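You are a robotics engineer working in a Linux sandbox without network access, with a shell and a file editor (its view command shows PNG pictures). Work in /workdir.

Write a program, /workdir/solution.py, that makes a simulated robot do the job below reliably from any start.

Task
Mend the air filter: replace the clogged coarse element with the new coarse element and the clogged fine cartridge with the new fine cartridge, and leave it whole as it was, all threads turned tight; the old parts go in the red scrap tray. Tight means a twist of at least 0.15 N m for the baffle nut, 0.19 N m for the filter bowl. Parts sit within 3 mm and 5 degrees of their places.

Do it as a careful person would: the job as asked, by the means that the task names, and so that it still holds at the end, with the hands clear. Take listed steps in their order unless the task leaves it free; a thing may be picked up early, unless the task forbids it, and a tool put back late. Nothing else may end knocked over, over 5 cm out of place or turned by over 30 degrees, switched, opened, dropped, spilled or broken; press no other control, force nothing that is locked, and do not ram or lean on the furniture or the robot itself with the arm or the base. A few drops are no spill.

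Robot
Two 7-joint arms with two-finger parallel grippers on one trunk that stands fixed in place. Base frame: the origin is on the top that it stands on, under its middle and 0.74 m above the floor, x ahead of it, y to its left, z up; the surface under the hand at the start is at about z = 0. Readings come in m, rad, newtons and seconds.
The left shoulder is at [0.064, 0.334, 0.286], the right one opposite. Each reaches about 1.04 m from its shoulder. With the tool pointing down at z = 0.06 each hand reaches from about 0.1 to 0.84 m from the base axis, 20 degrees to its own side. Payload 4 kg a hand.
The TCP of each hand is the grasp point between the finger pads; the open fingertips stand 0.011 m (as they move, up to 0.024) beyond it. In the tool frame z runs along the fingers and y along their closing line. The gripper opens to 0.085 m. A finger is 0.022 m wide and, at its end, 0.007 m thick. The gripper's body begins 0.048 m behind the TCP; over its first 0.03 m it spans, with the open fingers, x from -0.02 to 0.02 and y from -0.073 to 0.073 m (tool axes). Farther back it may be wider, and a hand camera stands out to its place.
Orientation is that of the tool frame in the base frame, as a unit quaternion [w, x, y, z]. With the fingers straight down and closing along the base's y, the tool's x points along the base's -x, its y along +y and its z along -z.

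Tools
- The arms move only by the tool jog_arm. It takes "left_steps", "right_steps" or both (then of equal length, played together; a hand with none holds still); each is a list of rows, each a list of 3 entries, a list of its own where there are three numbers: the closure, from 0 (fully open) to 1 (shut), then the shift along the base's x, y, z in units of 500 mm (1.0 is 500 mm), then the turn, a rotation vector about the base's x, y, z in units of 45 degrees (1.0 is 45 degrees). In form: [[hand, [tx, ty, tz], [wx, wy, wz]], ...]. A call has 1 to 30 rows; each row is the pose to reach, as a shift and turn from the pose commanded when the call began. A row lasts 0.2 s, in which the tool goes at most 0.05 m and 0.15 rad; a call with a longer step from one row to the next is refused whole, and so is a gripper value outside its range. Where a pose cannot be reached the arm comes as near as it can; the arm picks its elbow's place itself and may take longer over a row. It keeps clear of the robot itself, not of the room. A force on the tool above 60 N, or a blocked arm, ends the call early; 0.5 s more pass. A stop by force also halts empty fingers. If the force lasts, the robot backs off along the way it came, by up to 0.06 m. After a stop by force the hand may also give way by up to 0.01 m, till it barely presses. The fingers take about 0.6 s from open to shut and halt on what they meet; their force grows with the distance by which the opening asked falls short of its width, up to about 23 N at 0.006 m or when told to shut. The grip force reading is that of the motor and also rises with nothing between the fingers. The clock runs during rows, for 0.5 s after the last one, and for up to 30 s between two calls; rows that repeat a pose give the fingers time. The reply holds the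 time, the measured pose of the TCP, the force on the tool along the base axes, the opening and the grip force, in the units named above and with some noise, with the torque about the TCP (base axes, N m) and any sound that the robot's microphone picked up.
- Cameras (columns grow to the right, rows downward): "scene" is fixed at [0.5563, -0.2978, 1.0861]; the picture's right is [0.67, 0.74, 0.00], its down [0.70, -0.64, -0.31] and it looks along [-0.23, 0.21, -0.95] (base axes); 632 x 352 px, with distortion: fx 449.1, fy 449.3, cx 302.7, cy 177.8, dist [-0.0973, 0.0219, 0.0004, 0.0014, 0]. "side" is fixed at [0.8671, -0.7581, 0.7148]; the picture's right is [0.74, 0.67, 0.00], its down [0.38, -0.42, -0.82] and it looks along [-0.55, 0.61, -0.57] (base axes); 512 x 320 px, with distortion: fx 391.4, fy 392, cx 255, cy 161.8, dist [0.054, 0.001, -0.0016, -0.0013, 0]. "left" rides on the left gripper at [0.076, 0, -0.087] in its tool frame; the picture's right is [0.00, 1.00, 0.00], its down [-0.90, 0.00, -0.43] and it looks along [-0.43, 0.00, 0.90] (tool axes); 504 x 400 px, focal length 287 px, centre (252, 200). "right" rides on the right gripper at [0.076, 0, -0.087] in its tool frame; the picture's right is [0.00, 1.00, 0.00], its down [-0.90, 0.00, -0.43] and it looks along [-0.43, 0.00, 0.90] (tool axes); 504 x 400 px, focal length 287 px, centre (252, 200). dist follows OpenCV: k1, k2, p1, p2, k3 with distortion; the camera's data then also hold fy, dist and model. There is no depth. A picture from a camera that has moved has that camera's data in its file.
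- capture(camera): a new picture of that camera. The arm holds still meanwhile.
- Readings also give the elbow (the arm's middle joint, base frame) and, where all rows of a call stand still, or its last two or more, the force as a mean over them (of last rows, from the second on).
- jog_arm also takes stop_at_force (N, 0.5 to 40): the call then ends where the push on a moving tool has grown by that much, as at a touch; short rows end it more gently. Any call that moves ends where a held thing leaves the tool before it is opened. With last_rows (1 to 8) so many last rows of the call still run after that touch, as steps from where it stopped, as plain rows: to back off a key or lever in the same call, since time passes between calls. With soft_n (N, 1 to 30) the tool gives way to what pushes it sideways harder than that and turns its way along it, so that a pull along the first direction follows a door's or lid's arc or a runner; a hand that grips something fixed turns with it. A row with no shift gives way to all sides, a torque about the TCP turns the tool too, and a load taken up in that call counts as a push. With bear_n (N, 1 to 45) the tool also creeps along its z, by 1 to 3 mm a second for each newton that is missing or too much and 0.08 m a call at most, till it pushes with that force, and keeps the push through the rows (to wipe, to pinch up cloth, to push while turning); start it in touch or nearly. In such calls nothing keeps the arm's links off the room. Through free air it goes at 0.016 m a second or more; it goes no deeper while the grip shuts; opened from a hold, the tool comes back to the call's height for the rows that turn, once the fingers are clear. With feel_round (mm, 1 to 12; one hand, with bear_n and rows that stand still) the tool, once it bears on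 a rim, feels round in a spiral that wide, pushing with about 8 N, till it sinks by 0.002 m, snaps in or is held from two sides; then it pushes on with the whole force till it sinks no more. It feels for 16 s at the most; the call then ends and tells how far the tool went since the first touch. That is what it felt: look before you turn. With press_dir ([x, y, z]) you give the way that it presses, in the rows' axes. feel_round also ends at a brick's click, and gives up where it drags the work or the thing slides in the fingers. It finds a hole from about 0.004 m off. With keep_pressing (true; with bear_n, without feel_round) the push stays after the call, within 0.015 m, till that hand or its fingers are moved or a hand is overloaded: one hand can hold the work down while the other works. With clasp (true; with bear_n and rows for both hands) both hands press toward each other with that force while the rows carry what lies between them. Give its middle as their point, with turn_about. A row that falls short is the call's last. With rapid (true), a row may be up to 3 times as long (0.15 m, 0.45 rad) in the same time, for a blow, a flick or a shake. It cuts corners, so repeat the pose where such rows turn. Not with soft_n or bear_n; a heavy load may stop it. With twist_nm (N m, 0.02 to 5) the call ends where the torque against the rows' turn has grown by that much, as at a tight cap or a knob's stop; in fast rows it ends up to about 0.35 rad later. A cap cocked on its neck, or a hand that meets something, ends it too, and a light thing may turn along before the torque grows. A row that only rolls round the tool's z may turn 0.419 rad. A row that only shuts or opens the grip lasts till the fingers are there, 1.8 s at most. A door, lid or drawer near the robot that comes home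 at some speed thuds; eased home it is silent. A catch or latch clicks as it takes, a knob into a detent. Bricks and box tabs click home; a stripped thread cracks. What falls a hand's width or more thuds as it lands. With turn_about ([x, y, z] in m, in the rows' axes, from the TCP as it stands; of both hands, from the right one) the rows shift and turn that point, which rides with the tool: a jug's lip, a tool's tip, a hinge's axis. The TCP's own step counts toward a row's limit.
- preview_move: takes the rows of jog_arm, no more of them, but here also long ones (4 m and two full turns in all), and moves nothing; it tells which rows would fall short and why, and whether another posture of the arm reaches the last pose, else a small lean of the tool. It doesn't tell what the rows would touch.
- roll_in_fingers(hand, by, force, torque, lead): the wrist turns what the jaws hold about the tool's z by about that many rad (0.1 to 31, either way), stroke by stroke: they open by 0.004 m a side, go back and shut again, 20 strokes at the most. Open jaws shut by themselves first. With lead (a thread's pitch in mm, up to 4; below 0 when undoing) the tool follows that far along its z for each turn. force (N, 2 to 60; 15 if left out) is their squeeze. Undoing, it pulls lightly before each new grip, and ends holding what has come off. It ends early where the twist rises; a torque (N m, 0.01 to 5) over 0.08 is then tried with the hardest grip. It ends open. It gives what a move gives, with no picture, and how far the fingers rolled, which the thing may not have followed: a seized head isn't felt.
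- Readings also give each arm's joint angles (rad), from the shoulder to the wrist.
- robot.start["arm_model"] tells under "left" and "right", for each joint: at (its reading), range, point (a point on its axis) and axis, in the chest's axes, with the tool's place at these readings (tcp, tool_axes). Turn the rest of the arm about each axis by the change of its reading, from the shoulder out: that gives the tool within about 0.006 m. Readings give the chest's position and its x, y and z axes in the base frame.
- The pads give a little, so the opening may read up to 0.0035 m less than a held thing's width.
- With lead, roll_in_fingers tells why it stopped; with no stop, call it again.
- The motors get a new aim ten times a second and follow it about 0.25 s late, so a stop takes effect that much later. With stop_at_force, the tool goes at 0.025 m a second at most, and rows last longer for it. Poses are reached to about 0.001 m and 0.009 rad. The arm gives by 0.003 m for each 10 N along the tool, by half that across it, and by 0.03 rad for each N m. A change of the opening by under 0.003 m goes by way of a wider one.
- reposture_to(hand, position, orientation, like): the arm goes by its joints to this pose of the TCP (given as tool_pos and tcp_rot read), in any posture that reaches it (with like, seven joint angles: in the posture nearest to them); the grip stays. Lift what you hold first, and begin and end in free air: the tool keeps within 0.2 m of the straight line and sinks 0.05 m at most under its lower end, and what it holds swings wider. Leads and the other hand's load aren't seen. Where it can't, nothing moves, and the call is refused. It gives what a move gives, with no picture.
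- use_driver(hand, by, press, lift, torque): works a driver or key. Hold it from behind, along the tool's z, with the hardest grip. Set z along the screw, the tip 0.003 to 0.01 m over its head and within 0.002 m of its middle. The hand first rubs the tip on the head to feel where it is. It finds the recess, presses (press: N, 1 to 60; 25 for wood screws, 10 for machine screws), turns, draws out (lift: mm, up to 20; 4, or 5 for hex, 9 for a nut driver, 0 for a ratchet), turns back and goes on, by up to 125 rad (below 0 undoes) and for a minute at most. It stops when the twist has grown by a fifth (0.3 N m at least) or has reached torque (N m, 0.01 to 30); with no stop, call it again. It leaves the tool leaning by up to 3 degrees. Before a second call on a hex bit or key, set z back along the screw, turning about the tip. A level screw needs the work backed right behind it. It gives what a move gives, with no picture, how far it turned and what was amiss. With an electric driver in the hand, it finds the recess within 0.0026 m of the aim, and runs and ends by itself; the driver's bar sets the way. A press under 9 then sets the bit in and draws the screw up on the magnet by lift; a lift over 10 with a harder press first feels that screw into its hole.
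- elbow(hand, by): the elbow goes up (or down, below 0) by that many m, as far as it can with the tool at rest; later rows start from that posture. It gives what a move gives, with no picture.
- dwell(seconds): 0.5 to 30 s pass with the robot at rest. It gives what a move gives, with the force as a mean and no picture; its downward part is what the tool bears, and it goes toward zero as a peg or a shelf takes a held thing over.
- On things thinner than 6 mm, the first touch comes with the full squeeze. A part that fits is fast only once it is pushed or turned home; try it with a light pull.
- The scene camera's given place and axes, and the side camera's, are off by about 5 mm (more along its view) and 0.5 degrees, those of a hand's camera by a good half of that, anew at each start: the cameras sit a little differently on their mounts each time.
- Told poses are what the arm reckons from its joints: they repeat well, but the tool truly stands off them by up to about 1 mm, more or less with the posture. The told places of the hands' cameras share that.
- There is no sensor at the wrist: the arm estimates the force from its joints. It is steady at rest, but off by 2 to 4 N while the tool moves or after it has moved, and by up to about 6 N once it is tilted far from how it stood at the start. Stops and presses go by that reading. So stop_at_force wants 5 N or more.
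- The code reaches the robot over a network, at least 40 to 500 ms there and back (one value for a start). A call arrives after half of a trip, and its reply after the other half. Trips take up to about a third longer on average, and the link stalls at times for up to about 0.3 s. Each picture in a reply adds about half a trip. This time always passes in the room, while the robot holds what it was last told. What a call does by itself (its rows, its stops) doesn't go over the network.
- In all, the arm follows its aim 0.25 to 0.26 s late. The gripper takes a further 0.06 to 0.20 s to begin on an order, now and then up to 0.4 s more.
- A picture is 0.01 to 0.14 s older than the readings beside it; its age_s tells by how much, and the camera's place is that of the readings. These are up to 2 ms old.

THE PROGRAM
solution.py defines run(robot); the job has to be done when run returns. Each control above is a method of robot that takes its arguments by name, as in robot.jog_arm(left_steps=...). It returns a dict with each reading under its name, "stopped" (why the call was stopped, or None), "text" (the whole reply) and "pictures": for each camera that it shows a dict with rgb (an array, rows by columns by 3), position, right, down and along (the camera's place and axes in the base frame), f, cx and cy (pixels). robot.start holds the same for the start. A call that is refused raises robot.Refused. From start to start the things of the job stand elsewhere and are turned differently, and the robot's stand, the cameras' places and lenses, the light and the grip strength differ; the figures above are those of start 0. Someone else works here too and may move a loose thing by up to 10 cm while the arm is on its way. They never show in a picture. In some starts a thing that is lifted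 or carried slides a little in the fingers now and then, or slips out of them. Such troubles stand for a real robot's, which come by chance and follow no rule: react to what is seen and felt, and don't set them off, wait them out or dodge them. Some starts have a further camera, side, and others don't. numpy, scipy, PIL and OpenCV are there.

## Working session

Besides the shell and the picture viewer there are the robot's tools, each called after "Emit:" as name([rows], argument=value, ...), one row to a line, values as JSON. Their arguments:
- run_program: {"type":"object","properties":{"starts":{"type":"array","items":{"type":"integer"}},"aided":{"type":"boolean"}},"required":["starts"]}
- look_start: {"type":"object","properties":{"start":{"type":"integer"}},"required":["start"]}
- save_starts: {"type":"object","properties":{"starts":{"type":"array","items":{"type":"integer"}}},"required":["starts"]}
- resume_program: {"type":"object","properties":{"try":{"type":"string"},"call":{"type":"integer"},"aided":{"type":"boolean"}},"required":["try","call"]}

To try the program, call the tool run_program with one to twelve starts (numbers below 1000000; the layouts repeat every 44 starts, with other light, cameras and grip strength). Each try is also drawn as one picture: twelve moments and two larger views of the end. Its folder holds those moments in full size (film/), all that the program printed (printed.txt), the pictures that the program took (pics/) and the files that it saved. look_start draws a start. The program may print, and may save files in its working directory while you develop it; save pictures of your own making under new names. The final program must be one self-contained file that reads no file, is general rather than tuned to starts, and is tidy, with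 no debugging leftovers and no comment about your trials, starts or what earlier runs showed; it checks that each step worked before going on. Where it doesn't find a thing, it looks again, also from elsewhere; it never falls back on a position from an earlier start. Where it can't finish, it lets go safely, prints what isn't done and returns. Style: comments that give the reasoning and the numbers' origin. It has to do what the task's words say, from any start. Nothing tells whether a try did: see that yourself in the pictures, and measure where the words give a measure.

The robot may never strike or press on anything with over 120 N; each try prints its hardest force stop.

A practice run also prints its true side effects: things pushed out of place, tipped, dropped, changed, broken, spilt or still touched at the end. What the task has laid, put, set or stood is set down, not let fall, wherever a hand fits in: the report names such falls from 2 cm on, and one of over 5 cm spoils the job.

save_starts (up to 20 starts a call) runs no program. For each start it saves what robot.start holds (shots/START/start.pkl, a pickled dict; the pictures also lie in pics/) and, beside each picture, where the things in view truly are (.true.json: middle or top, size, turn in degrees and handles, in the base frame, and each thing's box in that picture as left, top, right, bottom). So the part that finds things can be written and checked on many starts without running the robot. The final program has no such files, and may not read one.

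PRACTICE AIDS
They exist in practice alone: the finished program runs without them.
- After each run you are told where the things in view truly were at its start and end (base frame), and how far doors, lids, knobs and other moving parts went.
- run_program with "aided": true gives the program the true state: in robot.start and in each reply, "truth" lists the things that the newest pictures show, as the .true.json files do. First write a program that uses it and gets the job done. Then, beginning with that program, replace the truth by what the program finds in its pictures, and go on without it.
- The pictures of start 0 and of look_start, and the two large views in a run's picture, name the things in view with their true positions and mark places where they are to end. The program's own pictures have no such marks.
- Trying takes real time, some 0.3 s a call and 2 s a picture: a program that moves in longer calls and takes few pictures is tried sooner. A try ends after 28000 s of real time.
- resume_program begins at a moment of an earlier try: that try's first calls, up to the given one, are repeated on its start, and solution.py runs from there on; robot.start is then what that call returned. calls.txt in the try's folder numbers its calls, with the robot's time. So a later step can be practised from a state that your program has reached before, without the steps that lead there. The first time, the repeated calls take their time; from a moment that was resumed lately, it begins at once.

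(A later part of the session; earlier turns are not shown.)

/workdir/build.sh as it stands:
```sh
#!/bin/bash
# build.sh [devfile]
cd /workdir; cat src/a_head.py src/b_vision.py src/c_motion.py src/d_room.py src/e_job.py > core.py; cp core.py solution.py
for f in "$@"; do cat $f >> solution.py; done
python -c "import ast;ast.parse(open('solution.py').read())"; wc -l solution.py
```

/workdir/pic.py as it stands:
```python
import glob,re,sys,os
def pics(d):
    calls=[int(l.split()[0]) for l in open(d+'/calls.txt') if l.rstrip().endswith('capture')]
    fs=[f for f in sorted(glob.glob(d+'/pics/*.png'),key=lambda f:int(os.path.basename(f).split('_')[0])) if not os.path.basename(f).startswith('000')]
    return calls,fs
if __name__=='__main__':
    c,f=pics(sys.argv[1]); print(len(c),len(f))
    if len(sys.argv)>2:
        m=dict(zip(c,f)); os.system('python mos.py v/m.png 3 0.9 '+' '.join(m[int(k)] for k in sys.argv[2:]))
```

```bash
cd /workdir && ./build.sh && cp solution.py cand_054.py && cp -r src src_v8 && awk 'length>100' solution.py; grep -n -i -E "#.*(trial|earlier|tried|practice|debug|start [0-9]|runs? )|open\(|import " solution.py | grep -v "\.open(" ; python -m pyflakes solution.py 2>/dev/null; sed -n '/    def hide_decoys/,/    def note_bin/p' solution.py; sed -n '/    def scrap/,/    def fit(/p' solution.py
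```

```text
2329 solution.py
7:import itertools
8:from contextlib import suppress
9:from dataclasses import dataclass, field, replace
11:import cv2
12:import numpy as np
13:from scipy.sparse.csgraph import dijkstra
14:from scipy.spatial.transform import Rotation
376:    def open(self):
1042:    def open(self, width):
1212:        # The bench stands in a corner: walls run behind the leaflet and beyond the fine filter.
    def hide_decoys(self, view):
        """The brass ports and the leaflet's drawings look like parts; one may show before them."""
        for side in (-1, 1):
            port = grid((side * 0.088, side * 0.11), (-0.009, 0.009), (0.026, 0.044))
            view.hide(view.hull(placed(self.plate, port)[0]), 7)
        if self.leaflet is not None:
            corners = [leaflet_face((-1.04, 1.04), (-0.02, 1.03)),
                       grid((-LEAFLET[0], LEAFLET[0]), [0.193], [0])]
            view.hide(view.hull(placed(self.leaflet, np.vstack(corners))[0]), 7)

    def hide_lookalikes(self, view, part):
        """Hides what could be taken for this part, and marks the pixels of what it can rest on."""
        def covered(pose, size):
            return view.hull(placed(pose, grid((-1, 1), (-1, 1), (0, 1)) * size)[0])

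        for other in self.parts:
            if (other is not part and other.place in ("filter", "bench", "tray")
                    and set(other.colours) & set(part.colours)):
                balls = part_balls(other.kind, other.foot, other.axis)[:, :3]
                view.hide(view.hull(balls + 0.4 * (balls - other.middle)))
        housings = covered(self.plate, HOUSINGS)
        # Corners of the plate and the bin pass for clogged parts, so these are searched last.
        for pose, size in ((self.plate, PLATE), (self.bin, BIN)):
            if pose is not None and "brown" in part.colours and not part.elusive:
                view.hide(covered(pose, size + 0.006) - housings)
        # Bits of the grey housings would pass for a white or a dark part, but not for the others.
        vivid = part.colours[0] not in ("white", "dark")
        return np.maximum(view.any_of(("bench", "red", "orange")), vivid * housings)

    def note_bin(self, view):
    def scrap(self, part):
        """Takes a clogged part off and puts it in the tray, with the other arm if it is too far."""
        planner, tray = self.planner, self.room.tray
        # An arm has most freedom about 0.45 m from its column.
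        taker = min(self.arms, key=lambda arm: abs(apart(tray, arm.chain.points[0]) - 0.45))
        arm = self.take_off(part) if part.place == "filter" else None
        if arm and not planner.in_tray(arm, part, arm.hold):
            self.put_aside(arm, taker)
        if part.place == "lost":
            self.seek(part)
        fallen_in = part.place == "tray"
        try:
            if part.place != "hand":
                arm = self.fetch(part, planner.for_scrapping, taker)
        except Setback:
            if not (fallen_in and part.fallen and self.room.in_tray(part.middle)):
                raise
            part.place = "tray"     # it stays as it fell, since the fingers do not fit in beside it
            return self.recover()
        self.set_down(arm, lambda: planner.in_tray(arm, part, arm.hold))
        view = self.look(arm.side)
        if not self.spot_part(part, [view], near=True) and view.misses(part):
            part.lose()
        if part.place != "tray":
            raise Setback(f"the {part.name} is not in the tray")

    def fit(self, part):
```

Emit:
run_program(starts=[4014,4015,4016,4017,4018,4019,4020,4021,4022,4023,4024,4025])

```text
start 4014: the program ran to its end; ended at 830 s after 276 calls; force stops 0; side effects: none; picture: runs/054_start4014/film.png
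truly, at the start (base frame, m): new coarse element middle [0.105, 0.089, 0.017], turned -35.0 degrees; new fine cartridge middle [0.003, 0.146, 0.028], turned 89.0 degrees; baffle nut middle [0.2, 0.082, 0.102], turned -90.0 degrees; filter bowl middle [0.2, 0.082, 0.109], turned -90.0 degrees; filter bowl middle [0.2, -0.022, 0.109], turned -90.0 degrees; clogged coarse element middle [0.2, 0.082, 0.079], turned -90.0 degrees; clogged fine cartridge middle [0.2, -0.022, 0.09], turned -90.0 degrees; red scrap tray top [0.205, -0.23, 0.004], turned -90.0 degrees; filter leaflet middle [0.49, -0.062, 0.133], turned -102.0 degrees; red scrap tray middle [0.205, -0.23, 0.018], turned -90.0 degrees
truly, at the end (base frame, m): new coarse element middle [0.2, 0.082, 0.079], turned -46.0 degrees; new fine cartridge middle [0.2, -0.022, 0.09], turned 66.0 degrees; baffle nut middle [0.2, 0.082, 0.102], turned -67.0 degrees; filter bowl middle [0.2, 0.082, 0.109], turned 58.0 degrees; filter bowl middle [0.2, -0.022, 0.109], turned 43.0 degrees; clogged coarse element middle [0.221, -0.213, 0.021], turned -168.0 degrees; clogged fine cartridge middle [0.205, -0.178, 0.032], turned -79.0 degrees; red scrap tray top [0.205, -0.23, 0.004], turned -90.0 degrees; filter leaflet middle [0.49, -0.062, 0.133], turned -102.0 degrees; red scrap tray middle [0.205, -0.23, 0.018], turned -90.0 degrees
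Both inserts are replaced, all threads are tight, the old parts are scrapped.

start 4015: the program ran to its end; ended at 860 s after 264 calls; force stops 0; side effects: none; picture: runs/054_start4015/film.png
truly, at the start (base frame, m): new coarse element middle [0.497, -0.24, 0.017], turned 164.0 degrees; new fine cartridge middle [0.111, -0.045, 0.028], turned -153.0 degrees; baffle nut middle [0.318, -0.1, 0.102], turned 0.0 degrees; filter bowl middle [0.318, -0.1, 0.109], turned 0.0 degrees; filter bowl middle [0.422, -0.1, 0.109], turned 0.0 degrees; clogged coarse element middle [0.318, -0.1, 0.079], turned 0.0 degrees; clogged fine cartridge middle [0.422, -0.1, 0.09], turned 0.0 degrees; red scrap tray top [0.63, -0.095, 0.004], turned 0.0 degrees; filter leaflet middle [0.442, 0.173, 0.133], turned 16.0 degrees
truly, at the end (base frame, m): new coarse element middle [0.318, -0.1, 0.079], turned -139.0 degrees; new fine cartridge middle [0.421, -0.1, 0.09], turned -119.0 degrees; baffle nut middle [0.318, -0.1, 0.102], turned -85.0 degrees; filter bowl middle [0.318, -0.1, 0.109], turned 110.0 degrees; filter bowl middle [0.422, -0.1, 0.109], turned 100.0 degrees; clogged coarse element middle [0.611, -0.096, 0.021], turned -11.0 degrees; clogged fine cartridge middle [0.672, -0.095, 0.032], turned -68.0 degrees; red scrap tray top [0.63, -0.095, 0.004], turned 0.0 degrees; filter leaflet middle [0.442, 0.173, 0.133], turned 16.0 degrees; red scrap tray middle [0.63, -0.095, 0.018], turned 0.0 degrees
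Both inserts are replaced, all threads are tight, the old parts are scrapped.

start 4016: the program ran to its end; ended at 928 s after 338 calls; force stops 0; side effects: none; picture: runs/054_start4016/film.png
truly, at the start (base frame, m): new coarse element middle [0.064, -0.225, 0.017], turned 0.0 degrees; new fine cartridge middle [0.144, 0.057, 0.028], turned 134.0 degrees; baffle nut middle [0.318, -0.1, 0.102], turned 0.0 degrees; filter bowl middle [0.318, -0.1, 0.109], turned 0.0 degrees; filter bowl middle [0.422, -0.1, 0.109], turned 0.0 degrees; clogged coarse element middle [0.318, -0.1, 0.079], turned 0.0 degrees; clogged fine cartridge middle [0.422, -0.1, 0.09], turned 0.0 degrees; red scrap tray top [0.63, -0.095, 0.004], turned 0.0 degrees; filter leaflet middle [0.45, 0.112, 0.133], turned -8.0 degrees; red scrap tray middle [0.63, -0.095, 0.018], turned 0.0 degrees
truly, at the end (base frame, m): new coarse element middle [0.317, -0.1, 0.079], turned 12.0 degrees; new fine cartridge middle [0.422, -0.099, 0.09], turned 55.0 degrees; baffle nut middle [0.318, -0.1, 0.102], turned -7.0 degrees; filter bowl middle [0.318, -0.1, 0.109], turned 20.0 degrees; filter bowl middle [0.422, -0.1, 0.109], turned 136.0 degrees; clogged coarse element middle [0.612, -0.096, 0.021], turned -11.0 degrees; clogged fine cartridge middle [0.671, -0.097, 0.032], turned -84.0 degrees; red scrap tray top [0.63, -0.095, 0.004], turned 0.0 degrees; filter leaflet middle [0.45, 0.112, 0.133], turned -8.0 degrees; red scrap tray middle [0.63, -0.095, 0.018], turned 0.0 degrees
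Setback: the new element slipped out of the fingers
Setback: the new element slipped out of the fingers
Both inserts are replaced, all threads are tight, the old parts are scrapped.

start 4017: the program ran to its end; ended at 827 s after 265 calls; force stops 0; side effects: none; picture: runs/054_start4017/film.png
truly, at the start (base frame, m): new coarse element middle [0.151, 0.211, 0.017], turned -123.0 degrees; new fine cartridge middle [0.296, 0.027, 0.028], turned -175.0 degrees; baffle nut middle [0.2, 0.082, 0.102], turned -90.0 degrees; filter bowl middle [0.2, 0.082, 0.109], turned -90.0 degrees; filter bowl middle [0.2, -0.022, 0.109], turned -90.0 degrees; clogged coarse element middle [0.2, 0.082, 0.079], turned -90.0 degrees; clogged fine cartridge middle [0.2, -0.022, 0.09], turned -90.0 degrees; red scrap tray top [0.205, -0.23, 0.004], turned -90.0 degrees; filter leaflet middle [0.481, -0.05, 0.133], turned -78.0 degrees; red scrap tray middle [0.205, -0.23, 0.018], turned -90.0 degrees
truly, at the end (base frame, m): new coarse element middle [0.2, 0.083, 0.079], turned -55.0 degrees; new fine cartridge middle [0.199, -0.022, 0.09], turned -175.0 degrees; baffle nut middle [0.2, 0.082, 0.102], turned -141.0 degrees; filter bowl middle [0.2, 0.082, 0.109], turned -95.0 degrees; filter bowl middle [0.2, -0.022, 0.109], turned 61.0 degrees; clogged coarse element middle [0.219, -0.208, 0.021], turned 164.0 degrees; clogged fine cartridge middle [0.205, -0.178, 0.032], turned -90.0 degrees; red scrap tray top [0.205, -0.23, 0.004], turned -90.0 degrees; filter leaflet middle [0.481, -0.05, 0.133], turned -78.0 degrees; red scrap tray middle [0.205, -0.23, 0.018], turned -90.0 degrees
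Both inserts are replaced, all threads are tight, the old parts are scrapped.

start 4018: the program ran to its end; ended at 734 s after 259 calls; force stops 0; side effects: none; picture: runs/054_start4018/film.png
truly, at the start (base frame, m): new coarse element middle [0.153, 0.011, 0.017], turned 113.0 degrees; new fine cartridge middle [0.116, -0.094, 0.028], turned 46.0 degrees; baffle nut middle [0.318, -0.1, 0.102], turned 0.0 degrees; filter bowl middle [0.318, -0.1, 0.109], turned 0.0 degrees; filter bowl middle [0.422, -0.1, 0.109], turned 0.0 degrees; clogged coarse element middle [0.318, -0.1, 0.079], turned 0.0 degrees; clogged fine cartridge middle [0.422, -0.1, 0.09], turned 0.0 degrees; red scrap tray top [0.63, -0.095, 0.004], turned 0.0 degrees; filter leaflet middle [0.471, 0.151, 0.133], turned 14.0 degrees
truly, at the end (base frame, m): new coarse element middle [0.317, -0.1, 0.079], turned 134.0 degrees; new fine cartridge middle [0.422, -0.1, 0.09], turned 79.0 degrees; baffle nut middle [0.318, -0.1, 0.102], turned 55.0 degrees; filter bowl middle [0.318, -0.1, 0.109], turned 51.0 degrees; filter bowl middle [0.422, -0.1, 0.109], turned 145.0 degrees; clogged coarse element middle [0.606, -0.094, 0.021], turned -11.0 degrees; clogged fine cartridge middle [0.668, -0.092, 0.032], turned -80.0 degrees; red scrap tray top [0.63, -0.095, 0.004], turned 0.0 degrees; filter leaflet middle [0.471, 0.151, 0.133], turned 14.0 degrees; red scrap tray middle [0.63, -0.095, 0.018], turned 0.0 degrees
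Both inserts are replaced, all threads are tight, the old parts are scrapped.

start 4019: the program ran to its end; ended at 822 s after 284 calls; force stops 0; side effects: none; picture: runs/054_start4019/film.png
truly, at the start (base frame, m): new coarse element middle [0.229, 0.331, 0.017], turned 14.0 degrees; new fine cartridge middle [0.097, 0.096, 0.028], turned -141.0 degrees; baffle nut middle [0.2, 0.132, 0.102], turned -90.0 degrees; filter bowl middle [0.2, 0.132, 0.109], turned -90.0 degrees; filter bowl middle [0.2, 0.028, 0.109], turned -90.0 degrees; clogged coarse element middle [0.2, 0.132, 0.079], turned -90.0 degrees; clogged fine cartridge middle [0.2, 0.028, 0.09], turned -90.0 degrees; red scrap tray top [0.205, -0.18, 0.004], turned -90.0 degrees; filter leaflet middle [0.499, 0.182, 0.133], turned -86.0 degrees; parts bin middle [0.6, 0.54, 0.063], turned -87.0 degrees; red scrap tray middle [0.205, -0.18, 0.018], turned -90.0 degrees
truly, at the end (base frame, m): new coarse element middle [0.2, 0.133, 0.079], turned 19.0 degrees; new fine cartridge middle [0.201, 0.028, 0.09], turned -128.0 degrees; baffle nut middle [0.2, 0.132, 0.102], turned -89.0 degrees; filter bowl middle [0.2, 0.132, 0.109], turned -86.0 degrees; filter bowl middle [0.2, 0.028, 0.109], turned 23.0 degrees; clogged coarse element middle [0.223, -0.142, 0.021], turned 180.0 degrees; clogged fine cartridge middle [0.198, -0.202, 0.032], turned -146.0 degrees; red scrap tray top [0.205, -0.18, 0.004], turned -90.0 degrees; filter leaflet middle [0.499, 0.182, 0.133], turned -86.0 degrees; red scrap tray middle [0.205, -0.18, 0.018], turned -90.0 degrees
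Setback: the new element slipped out of the fingers
Both inserts are replaced, all threads are tight, the old parts are scrapped.

start 4020: the program ran to its end; ended at 0 s after 4 calls; force stops 0; side effects: none; picture: runs/054_start4020/film.png
truly, at the start (base frame, m): new coarse element middle [0.259, -0.229, 0.017], turned 135.0 degrees; new fine cartridge middle [0.262, -0.388, 0.028], turned -74.0 degrees; baffle nut middle [0.15, -0.232, 0.102], turned 90.0 degrees; filter bowl middle [0.15, -0.232, 0.109], turned 90.0 degrees; filter bowl middle [0.15, -0.128, 0.109], turned 90.0 degrees; clogged coarse element middle [0.15, -0.232, 0.079], turned 90.0 degrees; clogged fine cartridge middle [0.15, -0.128, 0.09], turned 90.0 degrees; red scrap tray top [0.145, 0.08, 0.004], turned 90.0 degrees; red scrap tray middle [0.145, 0.08, 0.018], turned 90.0 degrees
truly, at the end (base frame, m): new coarse element middle [0.259, -0.229, 0.017], turned 135.0 degrees; new fine cartridge middle [0.262, -0.388, 0.028], turned -74.0 degrees; baffle nut middle [0.15, -0.232, 0.102], turned 90.0 degrees; filter bowl middle [0.15, -0.232, 0.109], turned 90.0 degrees; filter bowl middle [0.15, -0.128, 0.109], turned 90.0 degrees; clogged coarse element middle [0.15, -0.232, 0.079], turned 90.0 degrees; clogged fine cartridge middle [0.15, -0.128, 0.09], turned 90.0 degrees; red scrap tray top [0.145, 0.08, 0.004], turned 90.0 degrees; red scrap tray middle [0.145, 0.08, 0.018], turned 90.0 degrees
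Setback: there is no room to work at the coarse filter's bowl
Setback: there is no room to work at the coarse filter's bowl
Setback: there is no room to work at the coarse filter's bowl
Setback: there is no room to work at the coarse filter's bowl
Setback: there is no room to work at the coarse filter's bowl
Setback: there is no room to work at the coarse filter's bowl
Setback: there is no room to work at the coarse filter's bowl
Setback: there is no room to work at the coarse filter's bowl
Setback: there is no room to work at the coarse filter's bowl
Setback: there is no room to work at the coarse filter's bowl
Setback: there is no room to work at the coarse filter's bowl
Setback: there is no room to work at the coarse filter's bowl
Not done: find the filter, the tray and the new parts; take off the coarse filter's bowl; take off the baffle nut; put the clogged element in the tray; fit the new element; tighten the baffle nut; take off the fine filter's bowl; put the clogged cartridge in the tray; fit the new cartridge; tighten the fine filter's bowl; tighten the coarse filter's bowl.

start 4021: the program ran to its end; ended at 790 s after 280 calls; force stops 0; side effects: none; picture: runs/054_start4021/film.png
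truly, at the start (base frame, m): new coarse element middle [0.31, -0.228, 0.017], turned 171.0 degrees; new fine cartridge middle [0.16, -0.065, 0.028], turned -152.0 degrees; baffle nut middle [0.318, -0.1, 0.102], turned 0.0 degrees; filter bowl middle [0.318, -0.1, 0.109], turned 0.0 degrees; filter bowl middle [0.422, -0.1, 0.109], turned 0.0 degrees; clogged coarse element middle [0.318, -0.1, 0.079], turned 0.0 degrees; clogged fine cartridge middle [0.422, -0.1, 0.09], turned 0.0 degrees; red scrap tray top [0.63, -0.095, 0.004], turned 0.0 degrees; filter leaflet middle [0.466, 0.179, 0.133], turned 0.0 degrees
truly, at the end (base frame, m): new coarse element middle [0.318, -0.1, 0.079], turned 128.0 degrees; new fine cartridge middle [0.422, -0.1, 0.09], turned -117.0 degrees; baffle nut middle [0.318, -0.1, 0.102], turned 57.0 degrees; filter bowl middle [0.318, -0.1, 0.109], turned 106.0 degrees; filter bowl middle [0.422, -0.1, 0.109], turned 113.0 degrees; clogged coarse element middle [0.612, -0.094, 0.021], turned -11.0 degrees; clogged fine cartridge middle [0.67, -0.097, 0.032], turned -89.0 degrees; red scrap tray top [0.63, -0.095, 0.004], turned 0.0 degrees; filter leaflet middle [0.466, 0.179, 0.133], turned 0.0 degrees; red scrap tray middle [0.63, -0.095, 0.018], turned 0.0 degrees
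Setback: the fingers shut to 0.000 m, not on the new cartridge
Both inserts are replaced, all threads are tight, the old parts are scrapped.

start 4022: the program ran to its end; ended at 908 s after 325 calls; force stops 0; side effects: none; picture: runs/054_start4022/film.png
truly, at the start (base frame, m): new coarse element middle [0.378, -0.15, 0.017], turned 79.0 degrees; new fine cartridge middle [0.104, 0.184, 0.028], turned -83.0 degrees; baffle nut middle [0.2, -0.118, 0.102], turned -90.0 degrees; filter bowl middle [0.2, -0.118, 0.109], turned -90.0 degrees; filter bowl middle [0.2, -0.222, 0.109], turned -90.0 degrees; clogged coarse element middle [0.2, -0.118, 0.079], turned -90.0 degrees; clogged fine cartridge middle [0.2, -0.222, 0.09], turned -90.0 degrees; red scrap tray top [0.205, -0.43, 0.004], turned -90.0 degrees; red scrap tray middle [0.205, -0.43, 0.018], turned -90.0 degrees; filter leaflet middle [0.524, -0.088, 0.133], turned -95.0 degrees
truly, at the end (base frame, m): new coarse element middle [0.2, -0.119, 0.079], turned 79.0 degrees; new fine cartridge middle [0.2, -0.222, 0.09], turned -136.0 degrees; baffle nut middle [0.2, -0.118, 0.102], turned 33.0 degrees; filter bowl middle [0.2, -0.118, 0.109], turned -55.0 degrees; filter bowl middle [0.2, -0.222, 0.109], turned 34.0 degrees; clogged coarse element middle [0.187, -0.375, 0.021], turned -146.0 degrees; clogged fine cartridge middle [0.212, -0.442, 0.032], turned -80.0 degrees; red scrap tray top [0.205, -0.43, 0.004], turned -90.0 degrees; filter leaflet middle [0.524, -0.088, 0.133], turned -95.0 degrees; red scrap tray middle [0.205, -0.43, 0.018], turned -90.0 degrees
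Setback: the left arm has no free way to [ 0.2  -0.41  0.1 ]
Both inserts are replaced, all threads are tight, the old parts are scrapped.

start 4023: the program ran to its end; ended at 865 s after 302 calls; force stops 0; side effects: none; picture: runs/054_start4023/film.png
truly, at the start (base frame, m): new coarse element middle [0.102, -0.23, 0.017], turned 138.0 degrees; new fine cartridge middle [0.158, 0.182, 0.028], turned 166.0 degrees; baffle nut middle [0.2, -0.118, 0.102], turned -90.0 degrees; filter bowl middle [0.2, -0.118, 0.109], turned -90.0 degrees; filter bowl middle [0.2, -0.222, 0.109], turned -90.0 degrees; clogged coarse element middle [0.2, -0.118, 0.079], turned -90.0 degrees; clogged fine cartridge middle [0.2, -0.222, 0.09], turned -90.0 degrees; red scrap tray top [0.205, -0.43, 0.004], turned -90.0 degrees; filter leaflet middle [0.476, -0.159, 0.133], turned -103.0 degrees; red scrap tray middle [0.205, -0.43, 0.018], turned -90.0 degrees
truly, at the end (base frame, m): new coarse element middle [0.2, -0.118, 0.079], turned -154.0 degrees; new fine cartridge middle [0.201, -0.222, 0.09], turned 173.0 degrees; baffle nut middle [0.2, -0.118, 0.102], turned -92.0 degrees; filter bowl middle [0.2, -0.118, 0.109], turned -47.0 degrees; filter bowl middle [0.2, -0.222, 0.109], turned -21.0 degrees; clogged coarse element middle [0.189, -0.374, 0.021], turned -146.0 degrees; clogged fine cartridge middle [0.21, -0.418, 0.032], turned -135.0 degrees; red scrap tray top [0.205, -0.43, 0.004], turned -90.0 degrees; filter leaflet middle [0.476, -0.159, 0.133], turned -103.0 degrees; red scrap tray middle [0.205, -0.43, 0.018], turned -90.0 degrees
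Both inserts are replaced, all threads are tight, the old parts are scrapped.

start 4024: the program ran to its end; ended at 743 s after 254 calls; force stops 0; side effects: none; picture: runs/054_start4024/film.png
truly, at the start (base frame, m): new coarse element middle [0.12, -0.072, 0.017], turned 119.0 degrees; new fine cartridge middle [0.346, -0.211, 0.028], turned 169.0 degrees; baffle nut middle [0.318, -0.1, 0.102], turned 0.0 degrees; filter bowl middle [0.318, -0.1, 0.109], turned 0.0 degrees; filter bowl middle [0.422, -0.1, 0.109], turned 0.0 degrees; clogged coarse element middle [0.318, -0.1, 0.079], turned 0.0 degrees; clogged fine cartridge middle [0.422, -0.1, 0.09], turned 0.0 degrees; red scrap tray top [0.63, -0.095, 0.004], turned 0.0 degrees; filter leaflet middle [0.321, 0.125, 0.133], turned 0.0 degrees; red scrap tray middle [0.63, -0.095, 0.018], turned 0.0 degrees
truly, at the end (base frame, m): new coarse element middle [0.318, -0.1, 0.079], turned 164.0 degrees; new fine cartridge middle [0.423, -0.1, 0.09], turned -158.0 degrees; baffle nut middle [0.318, -0.1, 0.102], turned 24.0 degrees; filter bowl middle [0.318, -0.1, 0.109], turned -22.0 degrees; filter bowl middle [0.422, -0.1, 0.109], turned 147.0 degrees; clogged coarse element middle [0.612, -0.096, 0.021], turned -11.0 degrees; clogged fine cartridge middle [0.67, -0.097, 0.032], turned -67.0 degrees; red scrap tray top [0.63, -0.095, 0.004], turned 0.0 degrees; filter leaflet middle [0.321, 0.125, 0.133], turned 0.0 degrees; red scrap tray middle [0.63, -0.095, 0.018], turned 0.0 degrees
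Both inserts are replaced, all threads are tight, the old parts are scrapped.

start 4025: the program ran to its end; ended at 876 s after 308 calls; force stops 0; side effects: none; picture: runs/054_start4025/film.png
truly, at the start (base frame, m): new coarse element middle [0.208, -0.152, 0.017], turned -76.0 degrees; new fine cartridge middle [0.183, 0.094, 0.028], turned 155.0 degrees; baffle nut middle [0.318, -0.1, 0.102], turned 0.0 degrees; filter bowl middle [0.318, -0.1, 0.109], turned 0.0 degrees; filter bowl middle [0.422, -0.1, 0.109], turned 0.0 degrees; clogged coarse element middle [0.318, -0.1, 0.079], turned 0.0 degrees; clogged fine cartridge middle [0.422, -0.1, 0.09], turned 0.0 degrees; red scrap tray top [0.63, -0.095, 0.004], turned 0.0 degrees; filter leaflet middle [0.443, 0.083, 0.133], turned 0.0 degrees; red scrap tray middle [0.63, -0.095, 0.018], turned 0.0 degrees
truly, at the end (base frame, m): new coarse element middle [0.317, -0.1, 0.079], turned -92.0 degrees; new fine cartridge middle [0.422, -0.1, 0.09], turned 86.0 degrees; baffle nut middle [0.318, -0.1, 0.102], turned 56.0 degrees; filter bowl middle [0.318, -0.1, 0.109], turned 59.0 degrees; filter bowl middle [0.422, -0.1, 0.109], turned 98.0 degrees; clogged coarse element middle [0.609, -0.093, 0.021], turned -11.0 degrees; clogged fine cartridge middle [0.667, -0.093, 0.032], turned -67.0 degrees; red scrap tray top [0.63, -0.095, 0.004], turned 0.0 degrees; filter leaflet middle [0.443, 0.083, 0.133], turned 0.0 degrees; red scrap tray middle [0.63, -0.095, 0.018], turned 0.0 degrees
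Setback: the fingers shut to 0.000 m, not on the new cartridge
Both inserts are replaced, all threads are tight, the old parts are scrapped.
```

```bash
cd /workdir && ls runs/054_start4020/pics; cat t_tray.py | head -30; cat t_first.py | head -40; cat cam.py | head -50
```

```text
000_left.json
000_left.png
000_right.json
000_right.png
000_scene.json
000_scene.png
000_side.json
000_side.png
001_scene.json
001_scene.png
002_right.json
002_right.png
003_left.json
003_left.png
004_side.json
004_side.png
import os; os.environ['OMP_NUM_THREADS']='1'; os.environ['OPENBLAS_NUM_THREADS']='1'
import glob,re,sys,json,pickle,numpy as np,cam,core
from core import *
from pic import pics
from PIL import Image
cv2.setNumThreads(1)
def picture(f):
    d=json.load(open(f[:-4]+'.json')); d['rgb']=np.array(Image.open(f).convert('RGB')); return d
def samples():
    out=[]
    for f in sorted(glob.glob('runs/0[34]*/log.txt')):
        d=os.path.dirname(f); lay=int(f.split('start')[1].split('/')[0])%44
        o,u,v=cam.frame(lay); t=cam.truth(lay).get('red scrap tray')
        tray=np.r_[(o+0.26*u+0.005*v)[:2],np.arctan2(u[1],u[0])]
        try: c,fs=pics(d)
        except Exception: continue
        if len(c)!=len(fs): continue
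        m=dict(zip(c,fs)); last=None; step=''
        for l in open(f):
            if l.startswith('STEP'): step=l
            k=re.match(r' *(\d+) .* [lr](:\w+)? p\(([^)]*)\).* o(0\.\d+)',l)
            if k: last=np.array(k.group(3).split(),float),float(k.group(4))
            k=re.match(r' *(\d+) .*capture<look<look_around<set_down',l)
            if k and 'scrap' in step and int(k.group(1)) in m and (np.abs(((last[0]-at_height(tray,0))@spin(tray[2]))[:2])<TRAY[:2]).all():
                out.append((m[int(k.group(1))],tray,last[1],'cartridge' in step))
    return out
def view_of(s):
    f,tray,op,cart=s; view=View(picture(f))
    rot=view.axes.T@np.array([[0,1,0],[-0.9,0,-0.43],[-0.43,0,0.9]]); rot=rotation(rotation_vector(rot)); pos=view.position-rot@CAMERA
    kind=CARTRIDGE if cart else ELEMENT
import glob,re,numpy as np,cam
n=0
for f in sorted(glob.glob('runs/0[3-4]*_start*/log.txt')):
    run=int(f.split('/')[1][:3])
    if run<36: continue
    st=int(f.split('start')[1].split('/')[0]); T=cam.truth(st%44)
    L=open(f).read().split('STEP remove')[0]
    for nm,tn in (('new element','new coarse element'),('new cartridge','new fine cartridge')):
        if tn not in T: continue
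        c=np.array(T[tn]['centre'])[:2]; e=[]
        for l in L.splitlines():
            m=re.match(r'\s+SPOT %s (True|False) (\[([^\]]*)\])?'%nm,l)
            if m: e.append(None if m.group(1)=='False' else round(1000*np.linalg.norm(np.array(m.group(3).split(),float)[:2]-c)))
        n+=1
        if any(x is not None and x>25 for x in e): print(f,nm,e)
print(n)
import numpy as np,cv2,json,pickle,glob
def project(c,P):
    P=np.asarray(P,float); d=P-np.asarray(c['position'])
    z=d@np.asarray(c['along']); x=d@np.asarray(c['right'])/z; y=d@np.asarray(c['down'])/z
    if 'dist' in c:
        k1,k2,p1,p2,k3=c['dist']; r2=x*x+y*y; g=1+k1*r2+k2*r2*r2+k3*r2**3
        x,y=x*g+2*p1*x*y+p2*(r2+2*x*x),y*g+p1*(r2+2*y*y)+2*p2*x*y
    return np.stack([c['f']*x+c['cx'],c.get('fy',c['f'])*y+c['cy']],-1)
def load(f):
    c=json.load(open(f.replace('.png','.json'))); c['rgb']=cv2.imread(f)[...,::-1].copy(); return c
def truth(i):
    th={}
    for f in glob.glob(f'shots/{i}/pics/*.true.json'):
        for t in json.load(open(f))['things']:
            if 'centre' in t: th[t['name']]=t
            elif 'top' in t and t['name'] not in th: th[t['name']]=dict(t,centre=t['top'])
    return th
def frame(i):
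    t=truth(i)['clogged fine cartridge']; a=np.radians(t['yaw']); u=np.array([np.cos(a),np.sin(a),0]); v=np.array([-u[1],u[0],0])
    o=np.array(t['centre'])-0.052*u; o[2]=0
    return o,u,v
def start(i): return pickle.load(open(f'shots/{i}/start.pkl','rb'))
```

Emit:
save_starts(starts=[4020])

```text
shots/4020: start.pkl, pics/000_scene.true.json, pics/000_right.true.json, pics/000_left.true.json, pics/000_side.true.json
```

```bash
cd /workdir && ls && wc -l src/*.py && cat runs/054_start4020/printed.txt | head -40 && cat cam.py && cat rp.py
```

```text
build.sh
cam.py
cand_054.py
cases.txt
core.py
core_m2.py
ctx.sh
dev_bowl.py
dev_collect.py
dev_drop.py
dev_drop2.py
dev_flip.py
dev_log.py
dev_plug.py
dev_prev.py
dev_res.py
dev_slide.py
dev_tray.py
dr.sh
ds.py
ed.py
f1.txt
f2.txt
fuzz.py
fuzz1.txt
fz
good_029.py
lay.py
lib0.py
ls_spot.py
m2a.txt
mastv.py
mastv2.py
mock.py
mock1.txt
mock2.py
mock2.txt
mock_after.txt
mock_before.txt
mos.py
ov.py
ov2.py
pic.py
pics
roll.py
rollv.py
rp.py
rp2.py
rp3.py
rp4.py
runs
rv.py
rv3.py
rv4.py
sh.sh
shots
solution.py
sp.sh
src
src_v1
src_v2
src_v3
src_v4
src_v5
src_v6
src_v7
src_v8
start0
stat.py
t1.py
t2.py
t_bowl.py
t_box.py
t_cls.py
t_col.py
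t_crop.py
t_dbg.py
t_det.py
t_first.py
t_head.py
t_leaf.py
t_map.py
t_np.py
t_one.py
t_osc.py
t_p.py
t_part.py
t_pl.py
t_pl2.py
t_route.py
t_scene.py
t_scr.py
t_scr2.py
t_scr3.py
t_show.py
t_sv.py
t_tray.py
t_tray2.py
t_un.py
t_way.py
t_wide.py
tidy1.py
tidy2.py
v
vis.py
   324 src/a_head.py
   385 src/b_vision.py
   351 src/c_motion.py
   577 src/d_room.py
   692 src/e_job.py
  2329 total
Setback: there is no room to work at the coarse filter's bowl
Setback: there is no room to work at the coarse filter's bowl
Setback: there is no room to work at the coarse filter's bowl
Setback: there is no room to work at the coarse filter's bowl
Setback: there is no room to work at the coarse filter's bowl
Setback: there is no room to work at the coarse filter's bowl
Setback: there is no room to work at the coarse filter's bowl
Setback: there is no room to work at the coarse filter's bowl
Setback: there is no room to work at the coarse filter's bowl
Setback: there is no room to work at the coarse filter's bowl
Setback: there is no room to work at the coarse filter's bowl
Setback: there is no room to work at the coarse filter's bowl
Not done: find the filter, the tray and the new parts; take off the coarse filter's bowl; take off the baffle nut; put the clogged element in the tray; fit the new element; tighten the baffle nut; take off the fine filter's bowl; put the clogged cartridge in the tray; fit the new cartridge; tighten the fine filter's bowl; tighten the coarse filter's bowl.
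import numpy as np,cv2,json,pickle,glob
def project(c,P):
    P=np.asarray(P,float); d=P-np.asarray(c['position'])
    z=d@np.asarray(c['along']); x=d@np.asarray(c['right'])/z; y=d@np.asarray(c['down'])/z
    if 'dist' in c:
        k1,k2,p1,p2,k3=c['dist']; r2=x*x+y*y; g=1+k1*r2+k2*r2*r2+k3*r2**3
        x,y=x*g+2*p1*x*y+p2*(r2+2*x*x),y*g+p1*(r2+2*y*y)+2*p2*x*y
    return np.stack([c['f']*x+c['cx'],c.get('fy',c['f'])*y+c['cy']],-1)
def load(f):
    c=json.load(open(f.replace('.png','.json'))); c['rgb']=cv2.imread(f)[...,::-1].copy(); return c
def truth(i):
    th={}
    for f in glob.glob(f'shots/{i}/pics/*.true.json'):
        for t in json.load(open(f))['things']:
            if 'centre' in t: th[t['name']]=t
            elif 'top' in t and t['name'] not in th: th[t['name']]=dict(t,centre=t['top'])
    return th
def frame(i):
    t=truth(i)['clogged fine cartridge']; a=np.radians(t['yaw']); u=np.array([np.cos(a),np.sin(a),0]); v=np.array([-u[1],u[0],0])
    o=np.array(t['centre'])-0.052*u; o[2]=0
    return o,u,v
def start(i): return pickle.load(open(f'shots/{i}/start.pkl','rb'))
"""replay of spot samples"""
import os; os.environ['OMP_NUM_THREADS']='1'; os.environ['OPENBLAS_NUM_THREADS']='1'
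import pickle,glob,sys,numpy as np,cam,core
from core import *
cv2.setNumThreads(1)
NAMES = {'new element': 'new coarse element', 'new cartridge': 'new fine cartridge', 'clogged element': 'clogged coarse element', 'clogged cartridge': 'clogged fine cartridge', 'baffle nut': 'baffle nut'}
class R:
    def __init__(s,i): s.start=cam.start(i)
_jobs={}
def load(f):
    d=pickle.load(open(f,'rb')); lay=int(f.split('start')[1].split('/')[0])%44
    job=Job(R(lay)); room=job.room
    for k,v in d['room'].items(): setattr(room,k,v)
    room.coarse.centre,room.fine.centre=d['centres']
    for p,q in zip(room.parts,d['parts']):
        for k,v in q.items(): setattr(p,k,v)
    part=next(p for p in room.parts if p.name==d['part'])
    job.choose_arms() if '--arms' in sys.argv else None
    view=View(d['picture']); view.position=d['position']; view.sight=d['sight'].astype(np.float32); view.sight[view.sight==0]=7
    part.misses.clear()
    if d['camera'] in('left','right'):
        import re
        op=0.085
        for l in open(os.path.dirname(f)+'/log.txt'):
            m=re.match(r' *(\d+) .* %s(:\w+)? p\(.* o(0\.\d+)'%d['camera'][0],l)
            if m and int(m.group(1))<=d['call']: op=float(m.group(3))
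        rot=view.axes.T@np.array([[0,1,0],[-0.9,0,-0.43],[-0.43,0,0.9]])/1; rot=rotation(rotation_vector(rot)); pos=view.position-rot@CAMERA
        b=hand_balls(op); b=b[b[:,2]>-0.08]; old=view.sight; view.sight=np.full_like(old,9); view.hide_robot(b[:,:3]@rot.T+pos,b[:,3]*1.55); view.sight=np.minimum(old,view.sight)
    name=NAMES.get(part.name,'filter bowl'); ts=[t for t in d['truth'] if t['name']==name and 'centre' in t]
    if name=='filter bowl':
        o=room.fine_bowl if part is room.coarse_bowl else room.coarse_bowl
        ts=[t for t in ts if o.foot is None or np.linalg.norm(o.middle-t['centre'])>0.03]
    return job,part,view,d,(ts[0] if ts else None)
def visible(view,t):
    if not t or t['centre'][2]<-0.1: return False
    c=np.array(t['centre']); p=view.project(c); h,w=view.sight.shape
    return bool(15<p[0]<w-15 and 15<p[1]<h-15 and view.sees(c+0.012*grid((-1,1),(-1,1),[0])).all())
def one(f):
    job,part,view,d,t=load(f); vis=visible(view,t)
    fits=list(job.fits(part,view,bool(d['near']))); best=max(fits,key=lambda x:x[0],default=(0,None,None))
    mid=lambda x:x[1]+x[2]*part.kind.height/2
    good=max([x[0] for x in fits if t and np.linalg.norm((mid(x)-t['centre'])[:2])<0.02],default=-1)
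    if best[0]>=0.6: res='TP' if t and np.linalg.norm((mid(best)-t['centre'])[:2])<0.02 else 'FP'
    else: res='FN' if vis else 'TN'
    return f,d['camera'],d['call'],part.name,res,round(float(best[0]),2),round(float(good),2),t and t['centre'],t and t.get('tilt'),vis,None if best[1] is None else mid(best).round(3).tolist()
def files(pat='runs/0*'):
    fs=sorted(glob.glob(pat+'/spot_*.pkl'))
    return [f for f in fs if int(f[-7:-4])<30 or int(f[-7:-4])%3==0]
if __name__=='__main__':
    import multiprocessing,collections
    with multiprocessing.Pool(2) as P: res=P.map(one,files(sys.argv[1] if len(sys.argv)>1 else 'runs/0*'))
    pickle.dump(res,open('/tmp/rp.pkl','wb'))
    c=collections.defaultdict(collections.Counter)
    for r in res: c[(r[3].split()[-1] if 'bowl' in r[3] else r[3], 'hand' if r[1] in('left','right') else 'fixed')][r[4]]+=1
    for k in sorted(c): print(k,dict(c[k]))
    for cam in ('hand','fixed'):
        r=[x for x in res if (x[1] in('left','right'))==(cam=='hand')]
        for k in ('TP','FP','FN'):
            if any(x[4]==k for x in r): print(cam,k,'best',np.percentile([x[5] for x in r if x[4]==k],(5,25,50,75,95)).round(2),'good',np.percentile([x[6] for x in r if x[4]==k],(5,25,50,75,95)).round(2))
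```

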